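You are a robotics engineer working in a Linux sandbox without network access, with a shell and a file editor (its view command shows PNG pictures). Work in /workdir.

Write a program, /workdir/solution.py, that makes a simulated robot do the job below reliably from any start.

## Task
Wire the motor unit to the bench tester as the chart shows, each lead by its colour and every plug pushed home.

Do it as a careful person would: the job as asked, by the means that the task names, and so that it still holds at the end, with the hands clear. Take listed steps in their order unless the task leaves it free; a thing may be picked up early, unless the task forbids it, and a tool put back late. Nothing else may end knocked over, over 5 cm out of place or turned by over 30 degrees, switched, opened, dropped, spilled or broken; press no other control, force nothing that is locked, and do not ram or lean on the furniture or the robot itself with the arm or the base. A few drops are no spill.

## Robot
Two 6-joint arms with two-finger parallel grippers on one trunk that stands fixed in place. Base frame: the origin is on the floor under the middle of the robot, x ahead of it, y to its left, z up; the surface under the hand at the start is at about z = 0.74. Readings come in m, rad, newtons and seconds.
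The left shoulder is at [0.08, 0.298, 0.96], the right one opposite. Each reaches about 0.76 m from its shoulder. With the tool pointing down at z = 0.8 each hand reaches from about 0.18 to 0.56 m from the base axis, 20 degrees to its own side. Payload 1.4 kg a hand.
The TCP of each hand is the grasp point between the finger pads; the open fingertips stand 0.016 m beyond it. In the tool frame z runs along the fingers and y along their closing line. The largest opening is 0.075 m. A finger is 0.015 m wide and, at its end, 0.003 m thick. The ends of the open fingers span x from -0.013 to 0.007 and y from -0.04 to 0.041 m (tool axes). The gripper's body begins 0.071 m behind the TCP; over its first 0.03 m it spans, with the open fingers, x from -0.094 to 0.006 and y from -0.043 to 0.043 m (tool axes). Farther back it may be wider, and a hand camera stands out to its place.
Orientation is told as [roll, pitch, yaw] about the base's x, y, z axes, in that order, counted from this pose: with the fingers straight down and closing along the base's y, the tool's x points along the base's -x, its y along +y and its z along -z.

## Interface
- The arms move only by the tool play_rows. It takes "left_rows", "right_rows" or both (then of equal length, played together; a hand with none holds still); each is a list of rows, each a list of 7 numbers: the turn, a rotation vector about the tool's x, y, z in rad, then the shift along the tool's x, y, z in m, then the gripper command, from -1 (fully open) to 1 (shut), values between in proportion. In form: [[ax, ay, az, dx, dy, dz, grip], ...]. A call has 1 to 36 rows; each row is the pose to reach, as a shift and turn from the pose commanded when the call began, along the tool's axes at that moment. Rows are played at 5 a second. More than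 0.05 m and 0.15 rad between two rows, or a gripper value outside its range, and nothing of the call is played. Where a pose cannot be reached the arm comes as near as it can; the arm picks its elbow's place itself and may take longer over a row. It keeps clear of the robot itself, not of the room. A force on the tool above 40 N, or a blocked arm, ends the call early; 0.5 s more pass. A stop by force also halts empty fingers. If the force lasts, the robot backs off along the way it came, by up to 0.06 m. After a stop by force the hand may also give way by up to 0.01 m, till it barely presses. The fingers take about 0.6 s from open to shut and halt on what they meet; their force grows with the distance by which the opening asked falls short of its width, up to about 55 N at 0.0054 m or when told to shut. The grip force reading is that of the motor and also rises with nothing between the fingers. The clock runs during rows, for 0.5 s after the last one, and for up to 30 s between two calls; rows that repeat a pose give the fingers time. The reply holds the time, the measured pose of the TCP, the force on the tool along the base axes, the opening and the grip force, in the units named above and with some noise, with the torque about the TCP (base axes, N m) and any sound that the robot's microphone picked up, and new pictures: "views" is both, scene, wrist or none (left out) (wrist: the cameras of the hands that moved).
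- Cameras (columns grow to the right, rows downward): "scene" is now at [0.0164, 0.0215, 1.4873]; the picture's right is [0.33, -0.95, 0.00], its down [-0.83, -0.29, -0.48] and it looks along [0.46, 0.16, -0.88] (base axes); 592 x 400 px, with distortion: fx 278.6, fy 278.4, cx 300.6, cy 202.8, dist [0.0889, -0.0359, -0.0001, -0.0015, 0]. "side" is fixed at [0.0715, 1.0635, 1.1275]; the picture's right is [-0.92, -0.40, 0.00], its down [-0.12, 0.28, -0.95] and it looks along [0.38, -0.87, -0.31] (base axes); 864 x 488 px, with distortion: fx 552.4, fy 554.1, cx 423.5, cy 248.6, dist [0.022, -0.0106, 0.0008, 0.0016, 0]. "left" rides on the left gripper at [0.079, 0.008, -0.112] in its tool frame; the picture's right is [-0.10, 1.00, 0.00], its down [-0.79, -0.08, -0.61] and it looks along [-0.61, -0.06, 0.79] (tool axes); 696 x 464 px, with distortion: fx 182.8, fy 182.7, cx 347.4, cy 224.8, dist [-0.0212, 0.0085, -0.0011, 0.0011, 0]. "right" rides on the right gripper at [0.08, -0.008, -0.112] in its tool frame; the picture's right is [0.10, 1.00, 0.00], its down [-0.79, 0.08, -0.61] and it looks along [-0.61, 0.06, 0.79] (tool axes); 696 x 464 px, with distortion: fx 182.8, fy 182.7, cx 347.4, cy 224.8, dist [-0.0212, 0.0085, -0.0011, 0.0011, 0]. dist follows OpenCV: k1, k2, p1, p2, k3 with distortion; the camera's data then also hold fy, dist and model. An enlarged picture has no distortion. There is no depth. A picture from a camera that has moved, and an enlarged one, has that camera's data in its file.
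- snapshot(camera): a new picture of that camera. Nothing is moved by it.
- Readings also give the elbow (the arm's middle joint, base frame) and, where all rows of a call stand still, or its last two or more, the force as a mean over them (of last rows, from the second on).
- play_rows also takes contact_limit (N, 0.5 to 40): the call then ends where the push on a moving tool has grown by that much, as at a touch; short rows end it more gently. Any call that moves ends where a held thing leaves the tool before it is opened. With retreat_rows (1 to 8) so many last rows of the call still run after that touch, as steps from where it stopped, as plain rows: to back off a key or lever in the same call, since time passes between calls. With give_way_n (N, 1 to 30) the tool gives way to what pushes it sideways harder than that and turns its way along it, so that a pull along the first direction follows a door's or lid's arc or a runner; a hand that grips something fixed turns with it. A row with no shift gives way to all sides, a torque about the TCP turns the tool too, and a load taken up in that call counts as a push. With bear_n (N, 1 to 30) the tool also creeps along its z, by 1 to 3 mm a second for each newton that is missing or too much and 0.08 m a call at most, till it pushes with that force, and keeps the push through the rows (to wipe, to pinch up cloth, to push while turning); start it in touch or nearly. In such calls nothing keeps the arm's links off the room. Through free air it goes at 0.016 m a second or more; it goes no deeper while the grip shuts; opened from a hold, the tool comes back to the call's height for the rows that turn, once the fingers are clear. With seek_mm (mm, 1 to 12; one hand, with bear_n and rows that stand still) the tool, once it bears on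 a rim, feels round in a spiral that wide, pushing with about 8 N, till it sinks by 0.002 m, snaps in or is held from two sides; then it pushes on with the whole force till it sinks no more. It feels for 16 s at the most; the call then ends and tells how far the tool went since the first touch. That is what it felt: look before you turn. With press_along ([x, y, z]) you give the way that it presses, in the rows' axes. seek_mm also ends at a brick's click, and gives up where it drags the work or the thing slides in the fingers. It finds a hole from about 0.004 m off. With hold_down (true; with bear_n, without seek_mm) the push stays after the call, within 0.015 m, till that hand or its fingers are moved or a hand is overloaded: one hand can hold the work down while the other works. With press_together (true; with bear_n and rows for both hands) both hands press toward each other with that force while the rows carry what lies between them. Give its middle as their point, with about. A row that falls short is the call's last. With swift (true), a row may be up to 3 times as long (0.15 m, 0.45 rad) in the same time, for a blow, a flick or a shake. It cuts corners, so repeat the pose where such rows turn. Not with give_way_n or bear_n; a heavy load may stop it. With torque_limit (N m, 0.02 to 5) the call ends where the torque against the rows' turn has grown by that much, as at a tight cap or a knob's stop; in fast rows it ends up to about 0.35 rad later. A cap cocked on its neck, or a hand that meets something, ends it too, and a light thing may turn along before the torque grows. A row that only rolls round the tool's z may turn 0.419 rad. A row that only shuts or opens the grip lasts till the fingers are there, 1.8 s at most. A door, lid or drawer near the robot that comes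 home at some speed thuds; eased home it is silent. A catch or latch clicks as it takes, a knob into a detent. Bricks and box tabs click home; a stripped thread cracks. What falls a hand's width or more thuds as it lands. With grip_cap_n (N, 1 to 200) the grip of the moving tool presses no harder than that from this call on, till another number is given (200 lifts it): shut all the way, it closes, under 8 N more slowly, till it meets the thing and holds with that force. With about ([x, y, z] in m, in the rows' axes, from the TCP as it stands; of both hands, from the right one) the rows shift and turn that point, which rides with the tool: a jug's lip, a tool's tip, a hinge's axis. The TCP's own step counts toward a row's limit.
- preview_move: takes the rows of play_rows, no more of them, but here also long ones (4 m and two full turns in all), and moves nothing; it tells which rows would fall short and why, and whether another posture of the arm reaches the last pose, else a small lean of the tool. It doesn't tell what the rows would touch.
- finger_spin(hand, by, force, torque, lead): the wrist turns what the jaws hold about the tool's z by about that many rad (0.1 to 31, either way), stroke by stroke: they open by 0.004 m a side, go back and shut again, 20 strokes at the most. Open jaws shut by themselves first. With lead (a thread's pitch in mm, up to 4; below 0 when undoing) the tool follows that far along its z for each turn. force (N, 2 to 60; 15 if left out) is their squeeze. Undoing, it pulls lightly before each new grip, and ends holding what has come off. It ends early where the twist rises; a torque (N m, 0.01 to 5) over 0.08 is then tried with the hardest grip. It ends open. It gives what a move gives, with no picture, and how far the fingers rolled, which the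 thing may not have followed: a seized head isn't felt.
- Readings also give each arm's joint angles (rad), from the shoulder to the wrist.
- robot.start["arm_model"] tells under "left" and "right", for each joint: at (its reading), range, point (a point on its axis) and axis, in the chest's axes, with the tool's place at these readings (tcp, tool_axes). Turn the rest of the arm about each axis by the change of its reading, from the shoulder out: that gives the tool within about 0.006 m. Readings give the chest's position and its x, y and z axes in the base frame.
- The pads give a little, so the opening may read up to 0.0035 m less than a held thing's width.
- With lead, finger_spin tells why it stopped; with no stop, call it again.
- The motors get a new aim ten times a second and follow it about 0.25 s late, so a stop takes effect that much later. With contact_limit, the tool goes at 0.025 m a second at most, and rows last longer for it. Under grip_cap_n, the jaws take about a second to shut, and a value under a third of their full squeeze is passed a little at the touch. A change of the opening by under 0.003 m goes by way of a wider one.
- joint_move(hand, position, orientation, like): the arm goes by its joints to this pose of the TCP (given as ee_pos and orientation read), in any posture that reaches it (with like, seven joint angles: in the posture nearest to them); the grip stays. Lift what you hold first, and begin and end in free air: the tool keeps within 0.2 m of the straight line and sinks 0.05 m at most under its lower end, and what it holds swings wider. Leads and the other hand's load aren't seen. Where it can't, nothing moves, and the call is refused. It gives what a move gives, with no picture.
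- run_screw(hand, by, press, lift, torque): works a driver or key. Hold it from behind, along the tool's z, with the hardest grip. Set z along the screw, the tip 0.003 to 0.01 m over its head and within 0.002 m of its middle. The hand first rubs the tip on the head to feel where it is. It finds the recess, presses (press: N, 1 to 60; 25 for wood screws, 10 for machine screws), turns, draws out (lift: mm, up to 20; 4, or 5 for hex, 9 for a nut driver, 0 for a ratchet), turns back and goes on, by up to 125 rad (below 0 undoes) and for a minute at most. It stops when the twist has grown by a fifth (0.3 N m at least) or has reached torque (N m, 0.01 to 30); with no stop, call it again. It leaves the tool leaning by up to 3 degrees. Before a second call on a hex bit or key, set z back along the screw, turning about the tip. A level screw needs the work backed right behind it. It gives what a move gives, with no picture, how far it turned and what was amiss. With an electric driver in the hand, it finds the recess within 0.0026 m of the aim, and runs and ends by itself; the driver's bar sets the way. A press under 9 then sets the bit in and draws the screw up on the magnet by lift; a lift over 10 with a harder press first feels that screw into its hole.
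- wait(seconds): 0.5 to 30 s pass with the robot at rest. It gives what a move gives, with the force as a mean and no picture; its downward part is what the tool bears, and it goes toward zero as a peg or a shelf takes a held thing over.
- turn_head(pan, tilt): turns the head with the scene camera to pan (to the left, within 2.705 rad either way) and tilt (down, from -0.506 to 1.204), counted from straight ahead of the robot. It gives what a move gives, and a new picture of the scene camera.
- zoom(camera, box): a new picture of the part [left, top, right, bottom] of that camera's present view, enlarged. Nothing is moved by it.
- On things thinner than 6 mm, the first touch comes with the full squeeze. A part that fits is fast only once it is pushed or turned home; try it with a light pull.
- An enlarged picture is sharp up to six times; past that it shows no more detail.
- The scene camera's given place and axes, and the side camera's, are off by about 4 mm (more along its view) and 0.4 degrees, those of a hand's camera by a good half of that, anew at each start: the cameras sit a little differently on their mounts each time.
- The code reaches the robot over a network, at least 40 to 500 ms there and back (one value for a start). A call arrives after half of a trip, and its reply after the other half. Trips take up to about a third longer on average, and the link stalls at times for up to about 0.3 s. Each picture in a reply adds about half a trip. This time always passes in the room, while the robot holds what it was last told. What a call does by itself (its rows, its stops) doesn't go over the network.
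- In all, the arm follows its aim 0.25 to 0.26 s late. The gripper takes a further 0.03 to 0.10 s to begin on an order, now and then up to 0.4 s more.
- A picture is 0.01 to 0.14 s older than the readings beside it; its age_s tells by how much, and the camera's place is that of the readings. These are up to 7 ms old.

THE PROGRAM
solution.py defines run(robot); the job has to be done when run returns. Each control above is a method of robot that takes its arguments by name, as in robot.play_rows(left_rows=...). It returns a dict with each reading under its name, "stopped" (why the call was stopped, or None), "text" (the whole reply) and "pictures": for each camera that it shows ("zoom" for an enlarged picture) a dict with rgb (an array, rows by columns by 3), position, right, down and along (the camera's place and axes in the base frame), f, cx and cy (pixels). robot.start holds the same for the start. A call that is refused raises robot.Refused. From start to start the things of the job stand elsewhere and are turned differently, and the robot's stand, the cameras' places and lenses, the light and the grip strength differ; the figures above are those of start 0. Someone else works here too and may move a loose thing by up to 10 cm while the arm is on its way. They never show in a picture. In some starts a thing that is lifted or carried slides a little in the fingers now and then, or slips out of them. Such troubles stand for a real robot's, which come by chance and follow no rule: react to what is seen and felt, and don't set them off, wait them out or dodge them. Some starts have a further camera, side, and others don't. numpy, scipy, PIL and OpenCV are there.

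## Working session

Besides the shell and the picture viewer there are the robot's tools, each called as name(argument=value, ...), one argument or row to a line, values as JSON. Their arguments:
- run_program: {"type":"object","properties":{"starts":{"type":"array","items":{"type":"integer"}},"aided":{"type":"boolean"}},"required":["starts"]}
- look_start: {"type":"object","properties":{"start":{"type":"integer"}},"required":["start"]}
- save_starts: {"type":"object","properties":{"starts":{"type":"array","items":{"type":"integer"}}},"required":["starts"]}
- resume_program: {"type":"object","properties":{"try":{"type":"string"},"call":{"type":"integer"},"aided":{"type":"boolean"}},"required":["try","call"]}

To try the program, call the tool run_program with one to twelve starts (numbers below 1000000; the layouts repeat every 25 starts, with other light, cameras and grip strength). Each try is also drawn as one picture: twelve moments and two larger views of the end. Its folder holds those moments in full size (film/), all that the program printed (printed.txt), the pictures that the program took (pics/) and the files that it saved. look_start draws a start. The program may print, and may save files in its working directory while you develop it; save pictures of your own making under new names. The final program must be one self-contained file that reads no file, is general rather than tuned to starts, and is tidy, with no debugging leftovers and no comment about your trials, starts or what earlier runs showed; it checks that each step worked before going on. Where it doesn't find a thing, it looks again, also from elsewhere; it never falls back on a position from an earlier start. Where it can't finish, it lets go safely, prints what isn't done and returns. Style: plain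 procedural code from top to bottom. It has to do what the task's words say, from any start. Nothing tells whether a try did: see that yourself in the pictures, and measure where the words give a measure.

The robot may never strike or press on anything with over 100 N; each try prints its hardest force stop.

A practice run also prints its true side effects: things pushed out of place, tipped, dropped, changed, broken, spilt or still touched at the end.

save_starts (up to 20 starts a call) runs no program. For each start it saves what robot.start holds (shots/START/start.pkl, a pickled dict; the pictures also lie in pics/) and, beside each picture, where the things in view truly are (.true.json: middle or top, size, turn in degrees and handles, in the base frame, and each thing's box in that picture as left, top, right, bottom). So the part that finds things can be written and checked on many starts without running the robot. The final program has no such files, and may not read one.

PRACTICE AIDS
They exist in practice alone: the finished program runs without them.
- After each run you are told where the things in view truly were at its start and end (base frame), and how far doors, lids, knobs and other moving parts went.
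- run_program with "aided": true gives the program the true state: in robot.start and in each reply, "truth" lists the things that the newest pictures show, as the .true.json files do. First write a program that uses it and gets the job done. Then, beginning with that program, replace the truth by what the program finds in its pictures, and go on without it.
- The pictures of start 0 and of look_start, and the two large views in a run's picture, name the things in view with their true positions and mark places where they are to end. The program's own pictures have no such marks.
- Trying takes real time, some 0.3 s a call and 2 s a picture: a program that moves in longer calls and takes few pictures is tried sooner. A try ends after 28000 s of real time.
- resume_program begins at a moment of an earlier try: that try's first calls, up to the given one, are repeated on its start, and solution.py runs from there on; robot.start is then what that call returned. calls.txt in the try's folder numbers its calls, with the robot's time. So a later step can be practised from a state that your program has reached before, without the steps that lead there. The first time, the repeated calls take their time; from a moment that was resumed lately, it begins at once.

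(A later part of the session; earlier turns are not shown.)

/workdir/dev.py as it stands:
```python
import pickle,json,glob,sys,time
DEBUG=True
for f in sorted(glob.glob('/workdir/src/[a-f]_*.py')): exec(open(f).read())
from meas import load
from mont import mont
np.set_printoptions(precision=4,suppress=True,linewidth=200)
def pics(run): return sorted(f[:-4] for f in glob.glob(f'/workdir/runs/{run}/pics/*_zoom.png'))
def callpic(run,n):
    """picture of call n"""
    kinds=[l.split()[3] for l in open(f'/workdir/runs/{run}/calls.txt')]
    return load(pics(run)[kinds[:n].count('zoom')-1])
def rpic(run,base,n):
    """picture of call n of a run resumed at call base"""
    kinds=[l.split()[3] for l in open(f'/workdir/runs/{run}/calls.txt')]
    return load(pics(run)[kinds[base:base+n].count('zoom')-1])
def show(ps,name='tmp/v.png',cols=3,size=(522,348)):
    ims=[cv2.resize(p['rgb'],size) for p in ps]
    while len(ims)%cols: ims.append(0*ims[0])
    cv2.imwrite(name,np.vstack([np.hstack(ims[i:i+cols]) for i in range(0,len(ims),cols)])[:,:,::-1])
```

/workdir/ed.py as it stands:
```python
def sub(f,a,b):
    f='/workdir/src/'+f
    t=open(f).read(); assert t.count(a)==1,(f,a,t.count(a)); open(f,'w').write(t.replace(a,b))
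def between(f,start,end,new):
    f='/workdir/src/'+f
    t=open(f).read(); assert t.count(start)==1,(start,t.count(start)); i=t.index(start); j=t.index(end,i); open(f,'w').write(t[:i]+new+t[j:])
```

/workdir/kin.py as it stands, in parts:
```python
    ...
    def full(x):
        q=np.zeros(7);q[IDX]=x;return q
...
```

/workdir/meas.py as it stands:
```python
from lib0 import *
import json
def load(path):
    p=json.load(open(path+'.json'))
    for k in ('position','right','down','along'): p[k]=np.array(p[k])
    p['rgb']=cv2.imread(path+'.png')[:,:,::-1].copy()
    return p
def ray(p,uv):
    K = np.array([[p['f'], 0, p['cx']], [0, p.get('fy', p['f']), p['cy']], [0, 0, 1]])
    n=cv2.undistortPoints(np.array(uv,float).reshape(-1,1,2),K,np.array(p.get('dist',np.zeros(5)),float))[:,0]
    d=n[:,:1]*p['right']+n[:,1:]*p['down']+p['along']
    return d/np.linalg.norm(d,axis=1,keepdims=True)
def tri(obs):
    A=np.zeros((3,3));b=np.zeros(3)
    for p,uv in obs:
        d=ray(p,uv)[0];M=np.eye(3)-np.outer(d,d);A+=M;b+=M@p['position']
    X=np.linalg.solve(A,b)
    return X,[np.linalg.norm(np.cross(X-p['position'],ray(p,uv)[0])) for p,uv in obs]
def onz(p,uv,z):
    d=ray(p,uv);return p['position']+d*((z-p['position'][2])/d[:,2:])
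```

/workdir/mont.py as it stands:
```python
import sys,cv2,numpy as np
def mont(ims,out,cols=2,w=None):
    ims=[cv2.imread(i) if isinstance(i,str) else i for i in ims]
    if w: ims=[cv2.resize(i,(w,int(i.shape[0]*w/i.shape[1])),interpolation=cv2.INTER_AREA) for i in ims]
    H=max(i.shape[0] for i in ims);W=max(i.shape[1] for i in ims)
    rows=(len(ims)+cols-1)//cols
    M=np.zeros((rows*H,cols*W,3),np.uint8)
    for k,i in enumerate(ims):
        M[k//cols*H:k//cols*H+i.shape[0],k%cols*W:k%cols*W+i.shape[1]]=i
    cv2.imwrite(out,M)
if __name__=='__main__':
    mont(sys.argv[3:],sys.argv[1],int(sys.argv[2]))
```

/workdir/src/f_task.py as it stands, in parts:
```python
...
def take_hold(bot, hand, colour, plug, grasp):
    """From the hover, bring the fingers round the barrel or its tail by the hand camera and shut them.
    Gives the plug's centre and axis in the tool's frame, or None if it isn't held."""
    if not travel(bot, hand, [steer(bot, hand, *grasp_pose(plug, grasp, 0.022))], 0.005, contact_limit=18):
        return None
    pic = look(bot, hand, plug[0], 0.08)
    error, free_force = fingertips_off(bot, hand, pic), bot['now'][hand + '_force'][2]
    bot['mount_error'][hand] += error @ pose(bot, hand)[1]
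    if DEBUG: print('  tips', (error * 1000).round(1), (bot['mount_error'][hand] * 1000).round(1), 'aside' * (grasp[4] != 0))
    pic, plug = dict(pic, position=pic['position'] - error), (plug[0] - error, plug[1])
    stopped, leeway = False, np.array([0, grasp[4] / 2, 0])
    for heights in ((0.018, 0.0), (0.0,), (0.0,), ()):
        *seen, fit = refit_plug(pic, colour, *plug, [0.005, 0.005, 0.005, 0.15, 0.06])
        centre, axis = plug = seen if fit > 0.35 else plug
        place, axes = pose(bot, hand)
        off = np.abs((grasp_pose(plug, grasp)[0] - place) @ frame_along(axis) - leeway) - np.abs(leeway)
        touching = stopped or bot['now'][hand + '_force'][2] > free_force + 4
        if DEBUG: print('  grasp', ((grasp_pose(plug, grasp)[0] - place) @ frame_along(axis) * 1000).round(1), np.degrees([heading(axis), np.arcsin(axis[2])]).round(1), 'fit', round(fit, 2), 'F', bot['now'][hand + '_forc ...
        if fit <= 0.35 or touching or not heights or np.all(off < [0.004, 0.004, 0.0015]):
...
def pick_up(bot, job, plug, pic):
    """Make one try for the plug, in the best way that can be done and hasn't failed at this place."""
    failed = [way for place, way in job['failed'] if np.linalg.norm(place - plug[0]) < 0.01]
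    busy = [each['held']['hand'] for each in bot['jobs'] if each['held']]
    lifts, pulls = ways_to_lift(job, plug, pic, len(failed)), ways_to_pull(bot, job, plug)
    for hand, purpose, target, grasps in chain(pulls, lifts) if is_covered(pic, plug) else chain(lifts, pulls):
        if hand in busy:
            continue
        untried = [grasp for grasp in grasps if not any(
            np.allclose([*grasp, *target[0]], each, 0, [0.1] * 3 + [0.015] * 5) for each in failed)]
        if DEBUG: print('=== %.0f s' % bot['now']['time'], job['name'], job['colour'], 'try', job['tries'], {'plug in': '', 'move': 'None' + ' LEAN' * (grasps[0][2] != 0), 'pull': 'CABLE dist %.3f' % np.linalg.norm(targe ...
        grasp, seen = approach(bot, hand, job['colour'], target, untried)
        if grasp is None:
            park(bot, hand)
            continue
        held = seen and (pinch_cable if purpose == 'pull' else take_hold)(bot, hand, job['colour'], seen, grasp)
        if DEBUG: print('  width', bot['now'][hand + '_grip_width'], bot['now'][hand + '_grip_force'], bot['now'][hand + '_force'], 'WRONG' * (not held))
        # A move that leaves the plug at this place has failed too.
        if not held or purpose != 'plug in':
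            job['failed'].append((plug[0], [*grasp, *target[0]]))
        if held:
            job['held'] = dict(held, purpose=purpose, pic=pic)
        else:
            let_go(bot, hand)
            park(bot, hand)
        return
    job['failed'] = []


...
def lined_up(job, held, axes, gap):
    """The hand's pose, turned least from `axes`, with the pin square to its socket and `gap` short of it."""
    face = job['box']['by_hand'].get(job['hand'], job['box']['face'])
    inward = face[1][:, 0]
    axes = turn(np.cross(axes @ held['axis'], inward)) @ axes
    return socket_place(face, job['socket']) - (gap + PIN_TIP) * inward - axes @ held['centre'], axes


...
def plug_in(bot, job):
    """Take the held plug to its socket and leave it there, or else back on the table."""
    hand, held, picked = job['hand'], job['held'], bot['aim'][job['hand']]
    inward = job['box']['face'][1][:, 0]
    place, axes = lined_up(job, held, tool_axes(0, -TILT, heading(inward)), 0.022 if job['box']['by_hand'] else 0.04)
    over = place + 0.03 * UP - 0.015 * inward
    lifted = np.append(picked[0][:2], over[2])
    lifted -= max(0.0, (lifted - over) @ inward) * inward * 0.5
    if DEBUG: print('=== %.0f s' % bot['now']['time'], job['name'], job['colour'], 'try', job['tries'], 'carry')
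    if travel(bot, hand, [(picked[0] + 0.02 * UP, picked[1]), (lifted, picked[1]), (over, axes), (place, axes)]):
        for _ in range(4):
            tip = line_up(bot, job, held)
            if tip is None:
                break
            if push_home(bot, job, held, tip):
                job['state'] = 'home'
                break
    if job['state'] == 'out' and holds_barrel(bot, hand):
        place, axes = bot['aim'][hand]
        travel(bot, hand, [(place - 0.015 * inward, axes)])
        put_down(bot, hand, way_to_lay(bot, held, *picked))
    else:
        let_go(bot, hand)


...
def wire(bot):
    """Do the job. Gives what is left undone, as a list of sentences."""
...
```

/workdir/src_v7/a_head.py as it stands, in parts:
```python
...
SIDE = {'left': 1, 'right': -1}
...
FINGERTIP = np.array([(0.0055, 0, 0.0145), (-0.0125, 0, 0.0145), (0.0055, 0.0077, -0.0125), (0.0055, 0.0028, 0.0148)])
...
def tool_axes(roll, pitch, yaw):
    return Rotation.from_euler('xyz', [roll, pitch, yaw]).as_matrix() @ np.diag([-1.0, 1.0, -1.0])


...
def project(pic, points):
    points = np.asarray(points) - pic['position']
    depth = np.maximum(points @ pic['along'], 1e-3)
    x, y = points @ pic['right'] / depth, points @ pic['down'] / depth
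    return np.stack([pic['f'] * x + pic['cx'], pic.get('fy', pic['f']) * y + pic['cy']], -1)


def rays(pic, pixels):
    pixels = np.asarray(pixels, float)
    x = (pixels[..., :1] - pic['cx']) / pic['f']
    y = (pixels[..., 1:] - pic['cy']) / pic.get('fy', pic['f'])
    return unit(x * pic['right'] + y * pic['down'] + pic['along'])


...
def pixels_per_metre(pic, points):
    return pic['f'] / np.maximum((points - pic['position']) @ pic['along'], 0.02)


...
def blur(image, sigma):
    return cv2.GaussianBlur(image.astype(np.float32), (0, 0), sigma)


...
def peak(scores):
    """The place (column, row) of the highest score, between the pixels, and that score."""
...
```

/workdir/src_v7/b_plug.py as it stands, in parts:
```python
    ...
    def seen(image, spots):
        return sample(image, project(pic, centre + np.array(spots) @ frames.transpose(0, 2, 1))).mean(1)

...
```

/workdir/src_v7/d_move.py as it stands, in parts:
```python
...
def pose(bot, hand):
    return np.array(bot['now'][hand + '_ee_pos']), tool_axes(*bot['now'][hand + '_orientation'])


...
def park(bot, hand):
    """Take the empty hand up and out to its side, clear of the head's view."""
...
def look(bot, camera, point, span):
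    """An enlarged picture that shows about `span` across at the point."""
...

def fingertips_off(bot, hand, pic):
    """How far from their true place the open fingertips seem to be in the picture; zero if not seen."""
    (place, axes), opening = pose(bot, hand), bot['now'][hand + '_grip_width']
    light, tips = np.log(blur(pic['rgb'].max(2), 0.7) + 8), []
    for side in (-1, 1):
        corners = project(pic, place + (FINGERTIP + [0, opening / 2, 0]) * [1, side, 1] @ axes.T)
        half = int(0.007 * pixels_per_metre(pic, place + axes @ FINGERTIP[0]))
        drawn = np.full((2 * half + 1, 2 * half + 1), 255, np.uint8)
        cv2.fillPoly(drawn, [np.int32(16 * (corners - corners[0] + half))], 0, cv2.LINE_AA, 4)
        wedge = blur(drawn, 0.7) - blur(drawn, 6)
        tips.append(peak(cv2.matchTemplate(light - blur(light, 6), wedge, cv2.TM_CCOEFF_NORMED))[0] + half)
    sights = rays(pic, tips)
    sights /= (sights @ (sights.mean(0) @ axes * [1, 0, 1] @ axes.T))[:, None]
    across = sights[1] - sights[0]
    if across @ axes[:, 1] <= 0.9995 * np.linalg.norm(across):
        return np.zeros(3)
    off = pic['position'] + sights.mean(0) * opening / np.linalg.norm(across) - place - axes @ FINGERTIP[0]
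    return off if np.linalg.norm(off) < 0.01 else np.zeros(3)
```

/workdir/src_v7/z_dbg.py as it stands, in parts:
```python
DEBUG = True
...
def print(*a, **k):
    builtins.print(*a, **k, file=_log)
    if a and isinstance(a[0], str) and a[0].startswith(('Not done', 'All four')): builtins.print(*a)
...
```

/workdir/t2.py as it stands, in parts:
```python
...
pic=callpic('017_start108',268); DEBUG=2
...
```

```bash
cd /workdir; cat > t22.py <<'E'
exec(open('dev.py').read())
import re
def tips_of(pic,mount,opening):
    A=np.array([pic['right'],pic['down'],pic['along']]); axes=(np.linalg.inv(mount[1:])@A).T
    place=pic['position']-axes@mount[0]
    light, tips, sc = np.log(blur(pic['rgb'].max(2), 0.7) + 8), [], []
    for side in (-1, 1):
        corners = project(pic, place + (FINGERTIP + [0, opening / 2, 0]) * [1, side, 1] @ axes.T)
        half = int(0.007 * pixels_per_metre(pic, place + axes @ FINGERTIP[0]))
        drawn = np.full((2 * half + 1, 2 * half + 1), 255, np.uint8)
        cv2.fillPoly(drawn, [np.int32(16 * (corners - corners[0] + half))], 0, cv2.LINE_AA, 4)
        wedge = blur(drawn, 0.7) - blur(drawn, 6)
        p,s=peak(cv2.matchTemplate(light - blur(light, 6), wedge, cv2.TM_CCOEFF_NORMED)); tips.append(p+half); sc.append(s)
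    sights = rays(pic, tips)
    sights /= (sights @ (sights.mean(0) @ axes * [1, 0, 1] @ axes.T))[:, None]
    across = sights[1] - sights[0]
    off = pic['position'] + sights.mean(0) * opening / np.linalg.norm(across) - place - axes @ FINGERTIP[0]
    return np.array(tips),np.array(sc),np.degrees(np.arccos(across@axes[:,1]/np.linalg.norm(across))),off@axes,place,axes
def mounts(s):
    st=pickle.load(open(f'shots/{s}/start.pkl','rb')); m={}
    for hand in SIDE:
        place,axes=np.array(st[hand+'_ee_pos']),tool_axes(*st[hand+'_orientation']); v=st['pictures'][hand]
        m[hand]=np.array([v['position'] - place, v['right'], v['down'], v['along']]) @ axes
    return m
def tipcalls(run):
    hand=None
    for l in open(f'runs/{run}/log.txt'):
        if 'grasp is' in l: hand=l.split()[2]
        m=re.search(r'#(\d+) +tips (.*)',l)
        if m: yield hand,int(m[1]),m[2]
if __name__=='__main__':
  for run in sys.argv[1:]:
    M=mounts(run.split('start')[1]); print(M['left'][0],M['right'][0])
    for hand,n,txt in tipcalls(run):
        t,sc,ang,off,_,_=tips_of(callpic(run,n),M[hand],0.0307)
        print(hand,n,t.round().ravel(),sc.round(2),round(ang,2),(off*1000).round(1),txt[:20])
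E
python3 t22.py 047_start7000 047_start5021 047_start7021
```

```text
[ 0.0796  0.0078 -0.1119] [ 0.0802 -0.0084 -0.1123]
left 20 [235. 368. 453. 357.] [0.89 0.66] 2.02 [-5.8 -2.8  4. ] [0. 0. 0.] [0. 0. 0.
right 32 [272. 323. 490. 343.] [0.65 0.8 ] nan [-1.9 -3.   4. ] [-1.5 -3.9 -0.3] [-1
left 79 [218. 347. 435. 336.] [0.45 0.66] 1.73 [-5.4 -2.7  3. ] [0. 0. 0.] [0. 0. 0.
right 90 [218. 287. 438. 307.] [0.82 0.81] 0.7 [-0.9 -3.1  2.4] [ 0.1 -0.5 -0.3] [-1
right 103 [222. 297. 445. 317.] [0.83 0.78] nan [-0.9 -3.1  2.5] [-0.2  0.4  0.2] [-1
right 122 [210. 297. 433. 317.] [0.83 0.78] 0.33 [-1.1 -3.1  2.7] [ 0.5 -0.6 -0.7] [-1
right 135 [224. 281. 444. 301.] [0.86 0.78] 0.69 [-1.1 -3.1  2.8] [0.  0.3 0.2] [-1.8 
left 204 [217. 350. 436. 340.] [0.54 0.67] 2.15 [-5.3 -2.7  3.1] [0. 0. 0.] [0. 0. 0.
left 243 [211. 349. 430. 339.] [0.57 0.67] 2.09 [-5.4 -2.7  3.4] [0. 0. 0.] [0. 0. 0.
left 293 [217. 355. 436. 346.] [0.65 0.67] 2.27 [-5.3 -2.7  3.2] [0. 0. 0.] [0. 0. 0.
left 320 [211. 361. 430. 351.] [0.88 0.67] 2.34 [-5.4 -2.7  3.4] [0. 0. 0.] [0. 0. 0.
left 351 [211. 349. 430. 339.] [0.89 0.67] 2.25 [-5.4 -2.7  3.4] [0. 0. 0.] [0. 0. 0.
right 380 [210. 301. 434. 323.] [0.73 0.79] 0.75 [-0.7 -3.   2.2] [-0.   0.2  0. ] [-1
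right 407 [210. 230. 433. 251.] [0.89 0.72] 0.38 [-1.1 -3.1  2.9] [ 0.1 -0.1 -0.5] [-1
right 424 [189. 343. 434. 328.] [0.44 0.57] 8.22 [ 3.7 -4.7 -9.8] [0. 0. 0.] [-1.9 -3.
left 455 [206. 354. 424. 346.] [0.62 0.66] 2.63 [-5.6 -2.7  3.9] [0. 0. 0.] [0. 0. 0.
left 518 [218. 352. 435. 342.] [0.57 0.66] 2.21 [-5.3 -2.7  2.9] [0. 0. 0.] [0. 0. 0.
left 576 [210. 344. 430. 334.] [0.65 0.66] 2.1 [-5.2 -2.7  3. ] [0. 0. 0.] [0. 0. 0.
left 640 [357. 399. 488. 354.] [0.32 0.69] 14.09 [-54.6   0.4  74.3] [0. 0. 0.] [0. 0. 0.
right 669 [206. 311. 458. 398.] [0.78 0.46] 14.2 [  9.   -1.8 -22. ] [0. 0. 0.] [-1.9 -3.
left 698 [219. 362. 436. 359.] [0.54 0.44] 3.91 [-5.4 -2.6  2.7] [0. 0. 0.] [0. 0. 0.
left 756 [223. 355. 442. 348.] [0.65 0.53] 3.02 [-5.4 -2.7  3.2] [0. 0. 0.] [0. 0. 0.
left 823 [224. 357. 441. 349.] [0.51 0.63] 2.71 [-5.4 -2.7  3.1] [0. 0. 0.] [0. 0. 0.
left 854 [217. 361. 436. 351.] [0.87 0.67] 2.04 [-5.4 -2.7  3.5] [0. 0. 0.] [0. 0. 0.
[ 0.0789  0.0078 -0.1123] [ 0.0788 -0.0082 -0.1124]
left 25 [243. 342. 466. 324.] [0.79 0.82] nan [-1.8  0.   0.2] [0.7 0.3 1. ] [-1.1 
right 50 [262. 279. 482. 296.] [0.76 0.91] 0.95 [-0.9  2.9  3.5] [ 3.6  0.9 -2. ] [-0
right 83 [260. 308. 483. 325.] [0.46 0.87] 0.76 [0.2 2.6 1.6] [-0.2  0.  -0.4] [0.
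left 114 [236. 349. 461. 330.] [0.9  0.83] nan [-1.2  0.1 -0.8] [-0.7 -1.1  0.3] [-0
right 125 [265. 306. 490. 324.] [0.55 0.89] 0.7 [-0.1  2.7  2.1] [-0.7  1.1  0.4] [0.
left 169 [253. 341. 481. 322.] [0.88 0.82] 0.34 [-1.2  0.1 -0.8] [-0.1  0.3  0. ] [-0
left 196 [607. 175. 462. 334.] [0.26 0.44] 136.88 [-1.  27.5 19.5] [0. 0. 0.] [-0.5 -0.
left 235 [171. 113. 469. 323.] [0.39 0.59] 39.63 [ 33.8   0.9 -41. ] [0. 0. 0.] [-0.5 -0.
right 267 [249. 321. 471. 338.] [0.75 0.65] 0.79 [-0.2  2.7  2.2] [ 0.3 -0.4 -0.1] [0.
right 292 [256. 336. 485. 342.] [0.46 0.56] 3.35 [ 0.2  2.4 -0. ] [0. 0. 0.] [0.5 3.3 
[ 0.0806  0.0082 -0.1117] [ 0.0795 -0.0066 -0.1122]
left 25 [263. 303. 493. 282.] [0.89 0.84] 0.56 [4.4 3.1 1.1] [-4.4 -1.5 -3.1] [4.
right 50 [242. 275. 465. 293.] [0.81 0.89] 0.77 [0.1 1.  1.5] [-0.5  0.8 -0.8] [ 1
right 83 [196. 388. 461. 338.] [0.42 0.84] 15.28 [  8.7  -2.1 -21.2] [0. 0. 0.] [ 1.1 -0.
left 110 [256. 298. 488. 277.] [0.9  0.83] 0.44 [4.7 3.2 0.3] [0.5 0.4 0.7] [3.4 3
right 121 [236. 310. 460. 329.] [0.48 0.81] 0.55 [0.4 1.  1.1] [ 0.5 -0.4  0.3] [0.
left 165 [262. 304. 494. 283.] [0.86 0.82] nan [4.8 3.2 0.3] [-0.5 -0.4 -0.4] [ 4
left 194 [644. 153. 480. 285.] [0.   0.56] 145.86 [ 1.6 32.8 23.8] [0. 0. 0.] [ 4.1  3.
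right 230 [234. 332. 460. 350.] [0.81 0.61] 0.7 [0.2 1.  1.4] [-0.6  0.7  0.1] [1.
right 257 [215. 350. 461. 333.] [0.42 0.54] 8.77 [  4.2  -0.7 -10.1] [0. 0. 0.] [1.1 0.2 /workdir/t22.py:18: RuntimeWarning: invalid value encountered in arccos
  return np.array(tips),np.array(sc),np.degrees(np.arccos(across@axes[:,1]/np.linalg.norm(across))),off@axes,place,axes
```

```bash
cd /workdir; cat > t23.py <<'E'
import sys
argv=sys.argv[1:]; __name__='x'
exec(open('t22.py').read())
for run in argv:
    M=mounts(run.split('start')[1])
    for hand,n,txt in tipcalls(run):
        pic=callpic(run,n); m=M[hand].copy(); tot=np.zeros(3); out=[]
        for it in range(3):
            t,sc,ang,off,place,axes=tips_of(pic,m,0.0307)
            tot+=off; out.append(f"{sc.round(2)} {np.nan_to_num(ang):.1f} {(tot*1000).round(1)}")
            if np.linalg.norm(tot)>0.015: break
            pic=dict(pic,position=pic['position']-axes@off); m[0]-=off
        print(hand[0],n,' | '.join(out))
E
python3 t23.py 047_start7000 047_start5021 2>/dev/null; python3 - <<'E'
exec(open('dev.py').read())
p=callpic('047_start7000',351); q=callpic('047_start5021',169)
cv2.imwrite('tmp/v.png',np.vstack([cv2.resize(np.clip(x['rgb'][290:420,150:520]*1.8,0,255).astype(np.uint8),None,fx=3,fy=3) for x in (p,q)])[:,:,::-1])
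E
```

```text
l 20 [0.89 0.66] 2.0 [-5.8 -2.8  4. ] | [0.91 0.84] 0.1 [-5.4 -2.9  4.5] | [0.91 0.85] 0.0 [-5.5 -2.9  4.7]
r 32 [0.65 0.8 ] 0.0 [-1.9 -3.   4. ] | [0.66 0.88] 0.0 [-1.8 -3.   4.1] | [0.66 0.88] 0.0 [-1.8 -3.   4.1]
l 79 [0.45 0.66] 1.7 [-5.4 -2.7  3. ] | [0.45 0.81] 0.0 [-5.1 -2.9  3.9] | [0.45 0.82] 0.0 [-5.1 -2.9  3.9]
r 90 [0.82 0.81] 0.7 [-0.9 -3.1  2.4] | [0.81 0.87] 0.5 [-0.9 -3.1  2.6] | [0.81 0.87] 0.5 [-0.9 -3.1  2.6]
r 103 [0.83 0.78] 0.0 [-0.9 -3.1  2.5] | [0.81 0.84] 0.0 [-0.9 -3.1  2.6] | [0.81 0.84] 0.0 [-0.9 -3.1  2.6]
r 122 [0.83 0.78] 0.3 [-1.1 -3.1  2.7] | [0.81 0.85] 0.0 [-1.1 -3.   2.8] | [0.81 0.85] 0.0 [-1.1 -3.   2.8]
r 135 [0.86 0.78] 0.7 [-1.1 -3.1  2.8] | [0.85 0.85] 0.5 [-1.1 -3.1  2.9] | [0.85 0.85] 0.5 [-1.1 -3.1  2.9]
l 204 [0.54 0.67] 2.2 [-5.3 -2.7  3.1] | [0.55 0.81] 0.0 [-5.  -2.9  3.8] | [0.55 0.82] 0.0 [-5.  -2.9  3.8]
l 243 [0.57 0.67] 2.1 [-5.4 -2.7  3.4] | [0.58 0.82] 0.0 [-5.  -2.8  3.7] | [0.57 0.81] 0.0 [-5.  -2.8  3.7]
l 293 [0.65 0.67] 2.3 [-5.3 -2.7  3.2] | [0.68 0.83] 0.0 [-5.1 -2.9  4. ] | [0.68 0.83] 0.0 [-5.1 -2.9  4. ]
l 320 [0.88 0.67] 2.3 [-5.4 -2.7  3.4] | [0.89 0.83] 0.6 [-5.  -2.8  3.8] | [0.89 0.83] 0.6 [-5.  -2.8  3.8]
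l 351 [0.89 0.67] 2.3 [-5.4 -2.7  3.4] | [0.9  0.82] 0.1 [-5.  -2.8  3.8] | [0.9  0.82] 0.0 [-5.  -2.9  4. ]
r 380 [0.73 0.79] 0.7 [-0.7 -3.   2.2] | [0.74 0.86] 0.5 [-0.6 -3.1  2.2] | [0.74 0.86] 0.5 [-0.6 -3.1  2.2]
r 407 [0.89 0.72] 0.4 [-1.1 -3.1  2.9] | [0.89 0.76] 0.0 [-1.  -3.1  2.8] | [0.89 0.76] 0.0 [-1.  -3.1  2.8]
r 424 [0.44 0.57] 8.2 [ 3.7 -4.7 -9.8] | [0.46 0.52] 9.8 [  3.6  -4.8 -10.5] | [0.47 0.51] 9.8 [  3.6  -4.8 -10.5]
l 455 [0.62 0.66] 2.6 [-5.6 -2.7  3.9] | [0.62 0.82] 0.0 [-5.2 -2.9  4.5] | [0.62 0.82] 0.0 [-5.3 -2.9  4.5]
l 518 [0.57 0.66] 2.2 [-5.3 -2.7  2.9] | [0.58 0.82] 0.0 [-5.2 -2.9  4.2] | [0.59 0.83] 0.0 [-5.1 -2.9  4.1]
l 576 [0.65 0.66] 2.1 [-5.2 -2.7  3. ] | [0.67 0.81] 0.0 [-4.9 -2.9  3.9] | [0.67 0.81] 0.0 [-5.  -2.9  3.9]
l 640 [0.32 0.69] 14.1 [-54.6   0.4  74.3]
r 669 [0.78 0.46] 14.2 [  9.   -1.8 -22. ]
l 698 [0.54 0.44] 3.9 [-5.4 -2.6  2.7] | [0.59 0.45] 0.2 [-5.4 -2.9  4.4] | [0.6  0.46] 0.2 [-5.3 -2.9  4.3]
l 756 [0.65 0.53] 3.0 [-5.4 -2.7  3.2] | [0.71 0.57] 1.3 [-5.1 -2.8  3.6] | [0.71 0.58] 1.3 [-5.1 -2.8  3.6]
l 823 [0.51 0.63] 2.7 [-5.4 -2.7  3.1] | [0.56 0.66] 1.2 [-5.1 -2.8  3.5] | [0.56 0.66] 1.2 [-5.1 -2.8  3.6]
l 854 [0.87 0.67] 2.0 [-5.4 -2.7  3.5] | [0.88 0.83] 0.0 [-5.  -2.8  3.8] | [0.88 0.83] 0.0 [-5.1 -2.8  3.9]
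l 25 [0.79 0.82] 0.0 [-1.8  0.   0.2] | [0.79 0.84] 0.0 [-1.7  0.   0.1] | [0.79 0.84] 0.0 [-1.7  0.   0.1]
r 50 [0.76 0.91] 1.0 [-0.9  2.9  3.5] | [0.87 0.92] 0.9 [-0.7  2.8  3.2] | [0.86 0.92] 0.9 [-0.7  2.8  3.2]
r 83 [0.46 0.87] 0.8 [0.2 2.6 1.6] | [0.51 0.87] 0.7 [0.2 2.7 1.5] | [0.5  0.87] 0.7 [0.2 2.7 1.5]
l 114 [0.9  0.83] 0.0 [-1.2  0.1 -0.8] | [0.91 0.84] 0.0 [-1.3  0.  -0.7] | [0.91 0.85] 0.0 [-1.2  0.1 -0.7]
r 125 [0.55 0.89] 0.7 [-0.1  2.7  2.1] | [0.63 0.89] 0.6 [-0.1  2.7  2. ] | [0.63 0.89] 0.6 [-0.1  2.7  2. ]
l 169 [0.88 0.82] 0.3 [-1.2  0.1 -0.8] | [0.88 0.83] 0.3 [-1.1  0.1 -0.9] | [0.88 0.82] 0.4 [-1.2  0.1 -0.8]
l 196 [0.26 0.44] 136.9 [-1.  27.5 19.5]
l 235 [0.39 0.59] 39.6 [ 33.8   0.9 -41. ]
r 267 [0.75 0.65] 0.8 [-0.2  2.7  2.2] | [0.86 0.65] 0.6 [-0.2  2.7  2.1] | [0.86 0.65] 0.6 [-0.2  2.7  2.1]
r 292 [0.46 0.56] 3.3 [ 0.2  2.4 -0. ] | [0.44 0.56] 3.1 [0.2 2.4 0.1] | [0.44 0.56] 3.1 [0.2 2.4 0.2]
```

View /workdir/tmp/v.png

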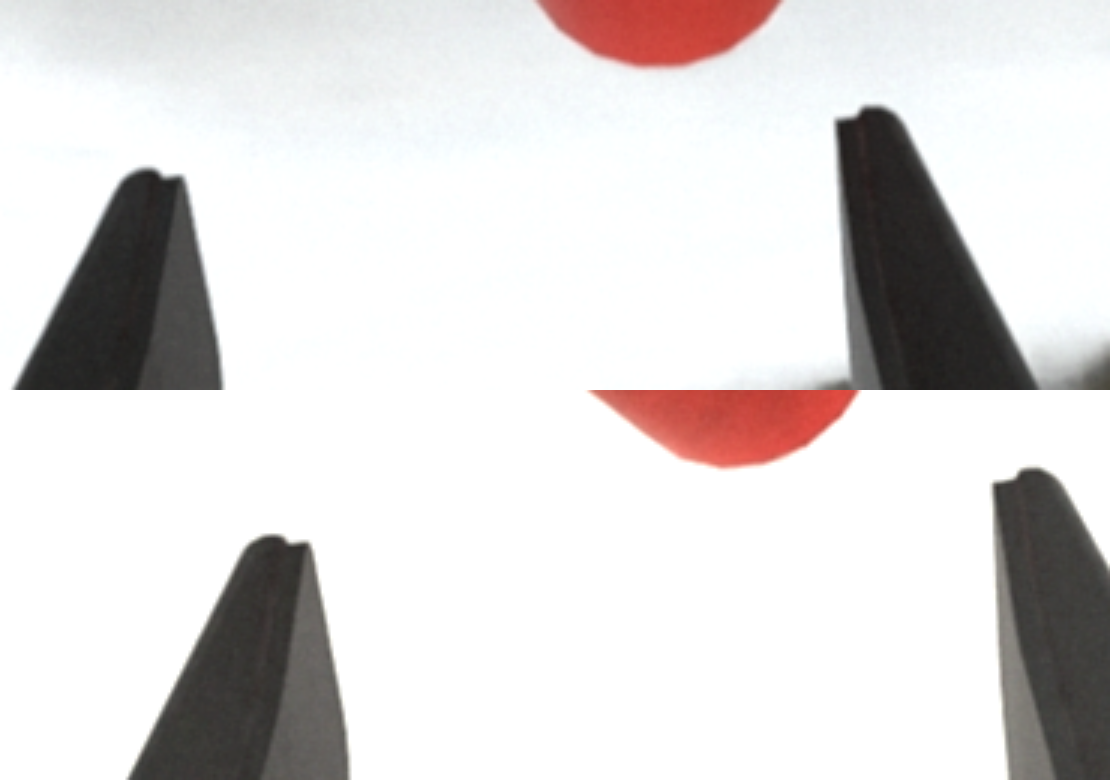

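```bash
cd /workdir; cp src_v7/f_task.py src/f_task.py; cat > tmp/e.py <<'E'
exec(open('ed.py').read())
t=open('src/d_move.py').read()
i=t.index('def fingertips_off')
open('src/d_move.py','w').write(t[:i]+'''def fingertips_off(bot, hand, pic):
    """How far from their true place the open fingertips seem to be in the picture; zero if not seen."""
    (place, axes), opening = pose(bot, hand), bot['now'][hand + '_grip_width']
    light, off = np.log(blur(pic['rgb'].max(2), 0.7) + 8), np.zeros(3)
    # The fingers' outlines depend on where they stand, so they are drawn again by the first result.
    for _ in range(2):
        tips = []
        for side in (-1, 1):
            corners = project(pic, place + off + (FINGERTIP + [0, opening / 2, 0]) * [1, side, 1] @ axes.T)
            half = int(0.007 * pixels_per_metre(pic, place + axes @ FINGERTIP[0]))
            drawn = np.full((2 * half + 1, 2 * half + 1), 255, np.uint8)
            cv2.fillPoly(drawn, [np.int32(16 * (corners - corners[0] + half))], 0, cv2.LINE_AA, 4)
            wedge = blur(drawn, 0.7) - blur(drawn, 6)
            tips.append(peak(cv2.matchTemplate(light - blur(light, 6), wedge, cv2.TM_CCOEFF_NORMED))[0] + half)
        sights = rays(pic, tips)
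        sights /= (sights @ (sights.mean(0) @ axes * [1, 0, 1] @ axes.T))[:, None]
        across, width = sights[1] - sights[0], np.linalg.norm(sights[1] - sights[0]) + 1e-9
        off = pic['position'] + sights.mean(0) * opening / width - place - axes @ FINGERTIP[0]
        if np.linalg.norm(off) > 0.014:
            return np.zeros(3)
    return off if across @ axes[:, 1] > 0.9995 * width else np.zeros(3)
''')
sub('f_task.py',"""    inward = job['box']['face'][1][:, 0]
    place, axes = lined_up(job, held, tool_axes""","""    inward, corrected = job['box']['face'][1][:, 0], job['face_off'].any()
    place, axes = lined_up(job, held, tool_axes""")
sub('f_task.py',"""                job['state'] = 'home'
                break
    if job['state'] == 'out' and holds_barrel""","""                job['state'] = 'home'
                break
    # What an earlier miss suggested gets this one chance.
    if corrected:
        job['face_off'] = np.zeros(3)
    if job['state'] == 'out' and holds_barrel""")
E
python3 tmp/e.py; diff -r src src_v7 | head -80; cat > t24.py <<'E'
import sys
argv=sys.argv[1:]; __name__='x'
exec(open('t22.py').read())
for run in argv:
    M=mounts(run.split('start')[1]); out={'left':[],'right':[]}
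    for hand,n,txt in tipcalls(run):
        pic=callpic(run,n); _,_,_,_,place,axes=tips_of(pic,M[hand],0.0307)
        o=Rotation.from_matrix(axes@np.diag([-1.,1,-1])).as_euler('xyz')
        bot={'now':{hand+'_ee_pos':place,hand+'_orientation':o,hand+'_grip_width':0.0307}}
        out[hand].append(str((fingertips_off(bot,hand,pic)@axes*1000).round(1)))
    for h in out: print(run,h,' '.join(out[h]))
E
python3 t24.py 047_start7000 047_start5021 047_start7021 2>/dev/null; ./build.sh
```

```text
diff -r src/d_move.py src_v7/d_move.py
146,163c146,160
<     light, off = np.log(blur(pic['rgb'].max(2), 0.7) + 8), np.zeros(3)
<     # The fingers' outlines depend on where they stand, so they are drawn again by the first result.
<     for _ in range(2):
<         tips = []
<         for side in (-1, 1):
<             corners = project(pic, place + off + (FINGERTIP + [0, opening / 2, 0]) * [1, side, 1] @ axes.T)
<             half = int(0.007 * pixels_per_metre(pic, place + axes @ FINGERTIP[0]))
<             drawn = np.full((2 * half + 1, 2 * half + 1), 255, np.uint8)
<             cv2.fillPoly(drawn, [np.int32(16 * (corners - corners[0] + half))], 0, cv2.LINE_AA, 4)
<             wedge = blur(drawn, 0.7) - blur(drawn, 6)
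<             tips.append(peak(cv2.matchTemplate(light - blur(light, 6), wedge, cv2.TM_CCOEFF_NORMED))[0] + half)
<         sights = rays(pic, tips)
<         sights /= (sights @ (sights.mean(0) @ axes * [1, 0, 1] @ axes.T))[:, None]
<         across, width = sights[1] - sights[0], np.linalg.norm(sights[1] - sights[0]) + 1e-9
<         off = pic['position'] + sights.mean(0) * opening / width - place - axes @ FINGERTIP[0]
<         if np.linalg.norm(off) > 0.014:
<             return np.zeros(3)
<     return off if across @ axes[:, 1] > 0.9995 * width else np.zeros(3)
---
>     light, tips = np.log(blur(pic['rgb'].max(2), 0.7) + 8), []
>     for side in (-1, 1):
>         corners = project(pic, place + (FINGERTIP + [0, opening / 2, 0]) * [1, side, 1] @ axes.T)
>         half = int(0.007 * pixels_per_metre(pic, place + axes @ FINGERTIP[0]))
>         drawn = np.full((2 * half + 1, 2 * half + 1), 255, np.uint8)
>         cv2.fillPoly(drawn, [np.int32(16 * (corners - corners[0] + half))], 0, cv2.LINE_AA, 4)
>         wedge = blur(drawn, 0.7) - blur(drawn, 6)
>         tips.append(peak(cv2.matchTemplate(light - blur(light, 6), wedge, cv2.TM_CCOEFF_NORMED))[0] + half)
>     sights = rays(pic, tips)
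>     sights /= (sights @ (sights.mean(0) @ axes * [1, 0, 1] @ axes.T))[:, None]
>     across = sights[1] - sights[0]
>     if across @ axes[:, 1] <= 0.9995 * np.linalg.norm(across):
>         return np.zeros(3)
>     off = pic['position'] + sights.mean(0) * opening / np.linalg.norm(across) - place - axes @ FINGERTIP[0]
>     return off if np.linalg.norm(off) < 0.01 else np.zeros(3)
diff -r src/f_task.py src_v7/f_task.py
376c376
<     inward, corrected = job['box']['face'][1][:, 0], job['face_off'].any()
---
>     inward = job['box']['face'][1][:, 0]
390,392d389
<     # What an earlier miss suggested gets this one chance.
<     if corrected:
<         job['face_off'] = np.zeros(3)
047_start7000 left [-5.4 -2.9  4.5] [-5.1 -2.9  3.9] [-5.  -2.9  3.8] [-5.  -2.8  3.7] [-5.1 -2.9  3.9] [-5.1 -2.8  3.8] [-5.  -2.8  3.8] [-5.3 -2.9  4.5] [-5.2 -2.9  4.2] [-5.  -2.9  3.9] [0. 0. 0.] [-5.4 -2.9  4.4] [-5.2 -2.8  3.6] [-5.1 -2.8  3.5] [-5.1 -2.8  3.8]
047_start7000 right [-1.8 -3.   4. ] [-0.9 -3.1  2.6] [-0.9 -3.1  2.6] [-1.1 -3.   2.8] [-1.1 -3.1  2.9] [-0.6 -3.1  2.2] [-1.  -3.1  2.8] [0. 0. 0.] [0. 0. 0.]
047_start5021 left [-1.7  0.   0.1] [-1.3  0.  -0.7] [-1.1  0.1 -0.8] [0. 0. 0.] [0. 0. 0.]
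047_start5021 right [-0.7  2.8  3.2] [0.2 2.7 1.5] [-0.1  2.7  2. ] [-0.2  2.7  2.1] [0. 0. 0.]
047_start7021 left [4.1 3.1 1.3] [4.3 3.1 1. ] [4.3 3.1 1. ] [0. 0. 0.]
047_start7021 right [0.1 1.  1.6] [0. 0. 0.] [0.4 1.  1.1] [0.3 0.9 1.3] [0. 0. 0.]
1298 solution.py
```

```bash
cd /workdir; cat > tmp/e.py <<'E'
exec(open('ed.py').read())
open('src/d_move.py','a').write('''

def correct_mount(bot, hand, point):
    """Correct the hand camera's place by the fingertips in a close look at a point near them.
    Gives the corrected picture, and how far things were seen from their place before."""
    pic = look(bot, hand, point, 0.08)
    error = fingertips_off(bot, hand, pic)
    bot['mount_error'][hand] += error @ pose(bot, hand)[1]
    if DEBUG: print('  tips', (error * 1000).round(1), (bot['mount_error'][hand] * 1000).round(1), hand)
    return dict(pic, position=pic['position'] - error), error
''')
between('f_task.py',"""    pic = look(bot, hand, plug[0], 0.08)
    error, free_force""","""    stopped, leeway = False""","""    pic, error = correct_mount(bot, hand, plug[0])
    plug, free_force = (plug[0] - error, plug[1]), bot['now'][hand + '_force'][2]
    if DEBUG: print('aside' * (grasp[4] != 0))
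""")
sub('f_task.py',"""            park(bot, hand)
        undone = wire(bot)""","""            park(bot, hand)
            place, axes = pose(bot, hand)
            correct_mount(bot, hand, place + axes @ FINGERTIP[0])
        undone = wire(bot)""")
E
python3 tmp/e.py; sed -n '/^def take_hold/,/for heights/p' src/f_task.py; sed -n '/^def run/,$p' src/f_task.py; ./build.sh
```

```text
def take_hold(bot, hand, colour, plug, grasp):
    """From the hover, bring the fingers round the barrel or its tail by the hand camera and shut them.
    Gives the plug's centre and axis in the tool's frame, or None if it isn't held."""
    if not travel(bot, hand, [steer(bot, hand, *grasp_pose(plug, grasp, 0.022))], 0.005, contact_limit=18):
        return None
    pic, error = correct_mount(bot, hand, plug[0])
    plug, free_force = (plug[0] - error, plug[1]), bot['now'][hand + '_force'][2]
    if DEBUG: print('aside' * (grasp[4] != 0))
    stopped, leeway = False, np.array([0, grasp[4] / 2, 0])
    for heights in ((0.018, 0.0), (0.0,), (0.0,), ()):
def run(robot):
    bot = begin(robot)
    try:
        for hand in SIDE:
            park(bot, hand)
            place, axes = pose(bot, hand)
            correct_mount(bot, hand, place + axes @ FINGERTIP[0])
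        undone = wire(bot)
    except robot.Refused as refusal:
        undone = [f'the wiring is unfinished: the robot refused a call ({refusal})']
        for hand in SIDE:
            if not bot['parked'][hand]:
                let_go(bot, hand)
                park(bot, hand)
    print('\n'.join('Not done: ' + line for line in undone) or 'All four leads are wired as the chart shows.')
1308 solution.py
```

run_program(
  starts=[7000,5021,8017,8021,8000,8016],
)

```text
start 7000: the program ran to its end; ended at 504 s after 279 calls; force stops 0; side effects: none; picture: runs/049_start7000/film.png
truly, at the start (base frame, m): red lead middle [0.404, 0.22, 0.743]; red plug middle [0.433, 0.593, 0.747], turned -28.0 degrees; red plug middle [0.433, -0.153, 0.747], turned -152.0 degrees; blue lead middle [0.304, 0.255, 0.743]; blue plug middle [0.341, 0.627, 0.747], turned -29.0 degrees; blue plug middle [0.325, -0.119, 0.747], turned -152.0 degrees; yellow lead middle [0.45, 0.22, 0.743]; yellow plug middle [0.479, 0.593, 0.747], turned -28.0 degrees; yellow plug middle [0.479, -0.153, 0.747], turned -152.0 degrees; green lead middle [0.324, 0.19, 0.743]; green plug middle [0.372, 0.562, 0.747], turned -31.0 degrees; green plug middle [0.336, -0.184, 0.747], turned -155.0 degrees; outlet guard middle [0.355, 0.82, 0.77], turned -90.0 degrees
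truly, at the end (base frame, m): red lead middle [0.391, 0.237, 0.754]; red plug middle [0.502, 0.532, 0.782], turned -90.0 degrees; red plug middle [0.502, -0.044, 0.782], turned -89.0 degrees; blue lead middle [0.343, 0.237, 0.755]; blue plug middle [0.502, 0.484, 0.782], turned -90.0 degrees; blue plug middle [0.502, 0.052, 0.782], turned -89.0 degrees; yellow lead middle [0.378, 0.164, 0.754]; yellow plug middle [0.502, 0.436, 0.782], turned -90.0 degrees; yellow plug middle [0.502, -0.092, 0.782], turned -90.0 degrees; green lead middle [0.33, 0.175, 0.753]; green plug middle [0.502, 0.388, 0.782], turned -90.0 degrees; green plug middle [0.502, 0.004, 0.782], turned -89.0 degrees; outlet guard middle [0.355, 0.82, 0.77], turned -90.0 degrees
All four leads are wired as the chart shows.

start 5021: the program ran to its end; ended at 431 s after 286 calls; force stops 0; side effects: none; picture: runs/049_start5021/film.png
truly, at the start (base frame, m): red lead middle [0.391, 0.287, 0.743]; red plug middle [0.479, 0.648, 0.747], turned -36.0 degrees; red plug middle [0.353, -0.081, 0.747], turned -161.0 degrees; blue lead middle [0.246, 0.169, 0.743]; blue plug middle [0.273, 0.543, 0.747], turned -28.0 degrees; blue plug middle [0.277, -0.204, 0.747], turned -152.0 degrees; yellow lead middle [0.402, 0.152, 0.743]; yellow plug middle [0.397, 0.525, 0.747], turned -23.0 degrees; yellow plug middle [0.457, -0.216, 0.747], turned -147.0 degrees; green lead middle [0.317, 0.205, 0.743]; green plug middle [0.33, 0.579, 0.747], turned -26.0 degrees; green plug middle [0.363, -0.166, 0.747], turned -150.0 degrees
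truly, at the end (base frame, m): red lead middle [0.34, 0.255, 0.753]; red plug middle [0.451, 0.532, 0.781], turned -92.0 degrees; red plug middle [0.452, -0.044, 0.782], turned -90.0 degrees; blue lead middle [0.295, 0.238, 0.754]; blue plug middle [0.451, 0.484, 0.781], turned -91.0 degrees; blue plug middle [0.451, 0.052, 0.782], turned -88.0 degrees; yellow lead middle [0.337, 0.156, 0.754]; yellow plug middle [0.451, 0.436, 0.783], turned -89.0 degrees; yellow plug middle [0.452, -0.091, 0.782], turned -91.0 degrees; green lead middle [0.275, 0.197, 0.754]; green plug middle [0.451, 0.388, 0.783], turned -89.0 degrees; green plug middle [0.451, 0.004, 0.783], turned -88.0 degrees; outlet guard middle [0.305, 0.82, 0.77], turned -90.0 degrees
All four leads are wired as the chart shows.

start 8017: the program ran to its end; ended at 511 s after 284 calls; force stops 0; side effects: none; picture: runs/049_start8017/film.png
truly, at the start (base frame, m): red lead middle [0.465, 0.018, 0.743]; red plug middle [0.543, 0.351, 0.748], turned -68.0 degrees; red plug middle [0.48, -0.359, 0.747], turned -166.0 degrees; blue lead middle [0.346, 0.009, 0.743]; blue plug middle [0.365, 0.383, 0.747], turned -26.0 degrees; blue plug middle [0.386, -0.364, 0.747], turned -150.0 degrees; yellow lead middle [0.506, 0.002, 0.743]; yellow plug middle [0.53, 0.376, 0.747], turned -27.0 degrees; yellow plug middle [0.54, -0.371, 0.747], turned -151.0 degrees; green lead middle [0.43, 0.1, 0.743]; green plug middle [0.524, 0.461, 0.747], turned -25.0 degrees; green plug middle [0.415, -0.271, 0.747], turned -164.0 degrees; outlet guard middle [0.405, 0.62, 0.77], turned -90.0 degrees; new impeller middle [0.53, 0.59, 0.752], turned -80.0 degrees
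truly, at the end (base frame, m): red lead middle [0.428, 0.032, 0.755]; red plug middle [0.552, 0.332, 0.782], turned -88.0 degrees; red plug middle [0.551, -0.244, 0.782], turned -89.0 degrees; blue lead middle [0.391, 0.037, 0.756]; blue plug middle [0.552, 0.284, 0.782], turned -89.0 degrees; blue plug middle [0.551, -0.148, 0.782], turned -89.0 degrees; yellow lead middle [0.433, -0.036, 0.753]; yellow plug middle [0.552, 0.236, 0.782], turned -90.0 degrees; yellow plug middle [0.551, -0.292, 0.782], turned -91.0 degrees; green lead middle [0.395, 0.002, 0.754]; green plug middle [0.552, 0.188, 0.782], turned -91.0 degrees; green plug middle [0.551, -0.196, 0.782], turned -89.0 degrees; outlet guard middle [0.405, 0.62, 0.77], turned -90.0 degrees
All four leads are wired as the chart shows.

start 8021: the program ran to its end; ended at 382 s after 265 calls; force stops 0; side effects: none; picture: runs/049_start8021/film.png
truly, at the start (base frame, m): red lead middle [0.391, 0.287, 0.743]; red plug middle [0.479, 0.648, 0.747], turned -36.0 degrees; red plug middle [0.353, -0.081, 0.747], turned -161.0 degrees; blue lead middle [0.246, 0.169, 0.743]; blue plug middle [0.273, 0.543, 0.747], turned -28.0 degrees; blue plug middle [0.277, -0.204, 0.747], turned -152.0 degrees; yellow lead middle [0.402, 0.152, 0.743]; yellow plug middle [0.397, 0.525, 0.747], turned -23.0 degrees; yellow plug middle [0.457, -0.216, 0.747], turned -147.0 degrees; green lead middle [0.317, 0.205, 0.743]; green plug middle [0.33, 0.579, 0.747], turned -26.0 degrees; green plug middle [0.363, -0.166, 0.747], turned -150.0 degrees
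truly, at the end (base frame, m): red lead middle [0.342, 0.252, 0.753]; red plug middle [0.45, 0.532, 0.782], turned -90.0 degrees; red plug middle [0.452, -0.044, 0.782], turned -90.0 degrees; blue lead middle [0.294, 0.239, 0.754]; blue plug middle [0.452, 0.484, 0.782], turned -90.0 degrees; blue plug middle [0.452, 0.052, 0.782], turned -90.0 degrees; yellow lead middle [0.337, 0.155, 0.753]; yellow plug middle [0.452, 0.436, 0.782], turned -90.0 degrees; yellow plug middle [0.452, -0.092, 0.782], turned -89.0 degrees; green lead middle [0.275, 0.199, 0.753]; green plug middle [0.452, 0.388, 0.782], turned -90.0 degrees; green plug middle [0.452, 0.004, 0.782], turned -89.0 degrees; outlet guard middle [0.305, 0.82, 0.77], turned -90.0 degrees
All four leads are wired as the chart shows.

start 8000: the program ran to its end; ended at 386 s after 238 calls; force stops 0; side effects: none; picture: runs/049_start8000/film.png
truly, at the start (base frame, m): red lead middle [0.404, 0.22, 0.743]; red plug middle [0.433, 0.593, 0.747], turned -28.0 degrees; red plug middle [0.433, -0.153, 0.747], turned -152.0 degrees; blue lead middle [0.304, 0.255, 0.743]; blue plug middle [0.341, 0.627, 0.747], turned -29.0 degrees; blue plug middle [0.325, -0.119, 0.747], turned -152.0 degrees; yellow lead middle [0.45, 0.22, 0.743]; yellow plug middle [0.479, 0.593, 0.747], turned -28.0 degrees; yellow plug middle [0.479, -0.153, 0.747], turned -152.0 degrees; green lead middle [0.324, 0.19, 0.743]; green plug middle [0.372, 0.562, 0.747], turned -31.0 degrees; green plug middle [0.336, -0.184, 0.747], turned -155.0 degrees
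truly, at the end (base frame, m): red lead middle [0.391, 0.238, 0.754]; red plug middle [0.502, 0.532, 0.782], turned -90.0 degrees; red plug middle [0.502, -0.044, 0.782], turned -90.0 degrees; blue lead middle [0.342, 0.241, 0.754]; blue plug middle [0.502, 0.484, 0.782], turned -90.0 degrees; blue plug middle [0.502, 0.052, 0.782], turned -90.0 degrees; yellow lead middle [0.378, 0.167, 0.753]; yellow plug middle [0.502, 0.436, 0.782], turned -90.0 degrees; yellow plug middle [0.502, -0.092, 0.782], turned -90.0 degrees; green lead middle [0.325, 0.195, 0.753]; green plug middle [0.502, 0.388, 0.782], turned -90.0 degrees; green plug middle [0.502, 0.004, 0.782], turned -90.0 degrees; outlet guard middle [0.355, 0.82, 0.77], turned -90.0 degrees
All four leads are wired as the chart shows.

start 8016: the program ran to its end; ended at 427 s after 246 calls; force stops 0; side effects: none; picture: runs/049_start8016/film.png
truly, at the start (base frame, m): red lead middle [0.354, 0.07, 0.743]; red plug middle [0.383, 0.443, 0.747], turned -28.0 degrees; red plug middle [0.383, -0.303, 0.747], turned -152.0 degrees; blue lead middle [0.221, 0.025, 0.743]; blue plug middle [0.253, 0.398, 0.747], turned -28.0 degrees; blue plug middle [0.248, -0.348, 0.747], turned -152.0 degrees; yellow lead middle [0.415, 0.11, 0.743]; yellow plug middle [0.459, 0.482, 0.747], turned -30.0 degrees; yellow plug middle [0.428, -0.264, 0.747], turned -154.0 degrees; green lead middle [0.308, 0.07, 0.743]; green plug middle [0.337, 0.443, 0.747], turned -28.0 degrees; green plug middle [0.337, -0.303, 0.747], turned -152.0 degrees
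truly, at the end (base frame, m): red lead middle [0.343, 0.087, 0.753]; red plug middle [0.452, 0.382, 0.782], turned -90.0 degrees; red plug middle [0.452, -0.194, 0.782], turned -90.0 degrees; blue lead middle [0.292, 0.091, 0.755]; blue plug middle [0.452, 0.334, 0.782], turned -90.0 degrees; blue plug middle [0.452, -0.098, 0.782], turned -90.0 degrees; yellow lead middle [0.33, 0.018, 0.753]; yellow plug middle [0.452, 0.286, 0.782], turned -90.0 degrees; yellow plug middle [0.452, -0.242, 0.782], turned -89.0 degrees; green lead middle [0.279, 0.052, 0.753]; green plug middle [0.452, 0.238, 0.782], turned -91.0 degrees; green plug middle [0.452, -0.146, 0.782], turned -90.0 degrees; outlet guard middle [0.305, 0.67, 0.77], turned -90.0 degrees; new impeller middle [0.43, 0.64, 0.752], turned -80.0 degrees
All four leads are wired as the chart shows.
```

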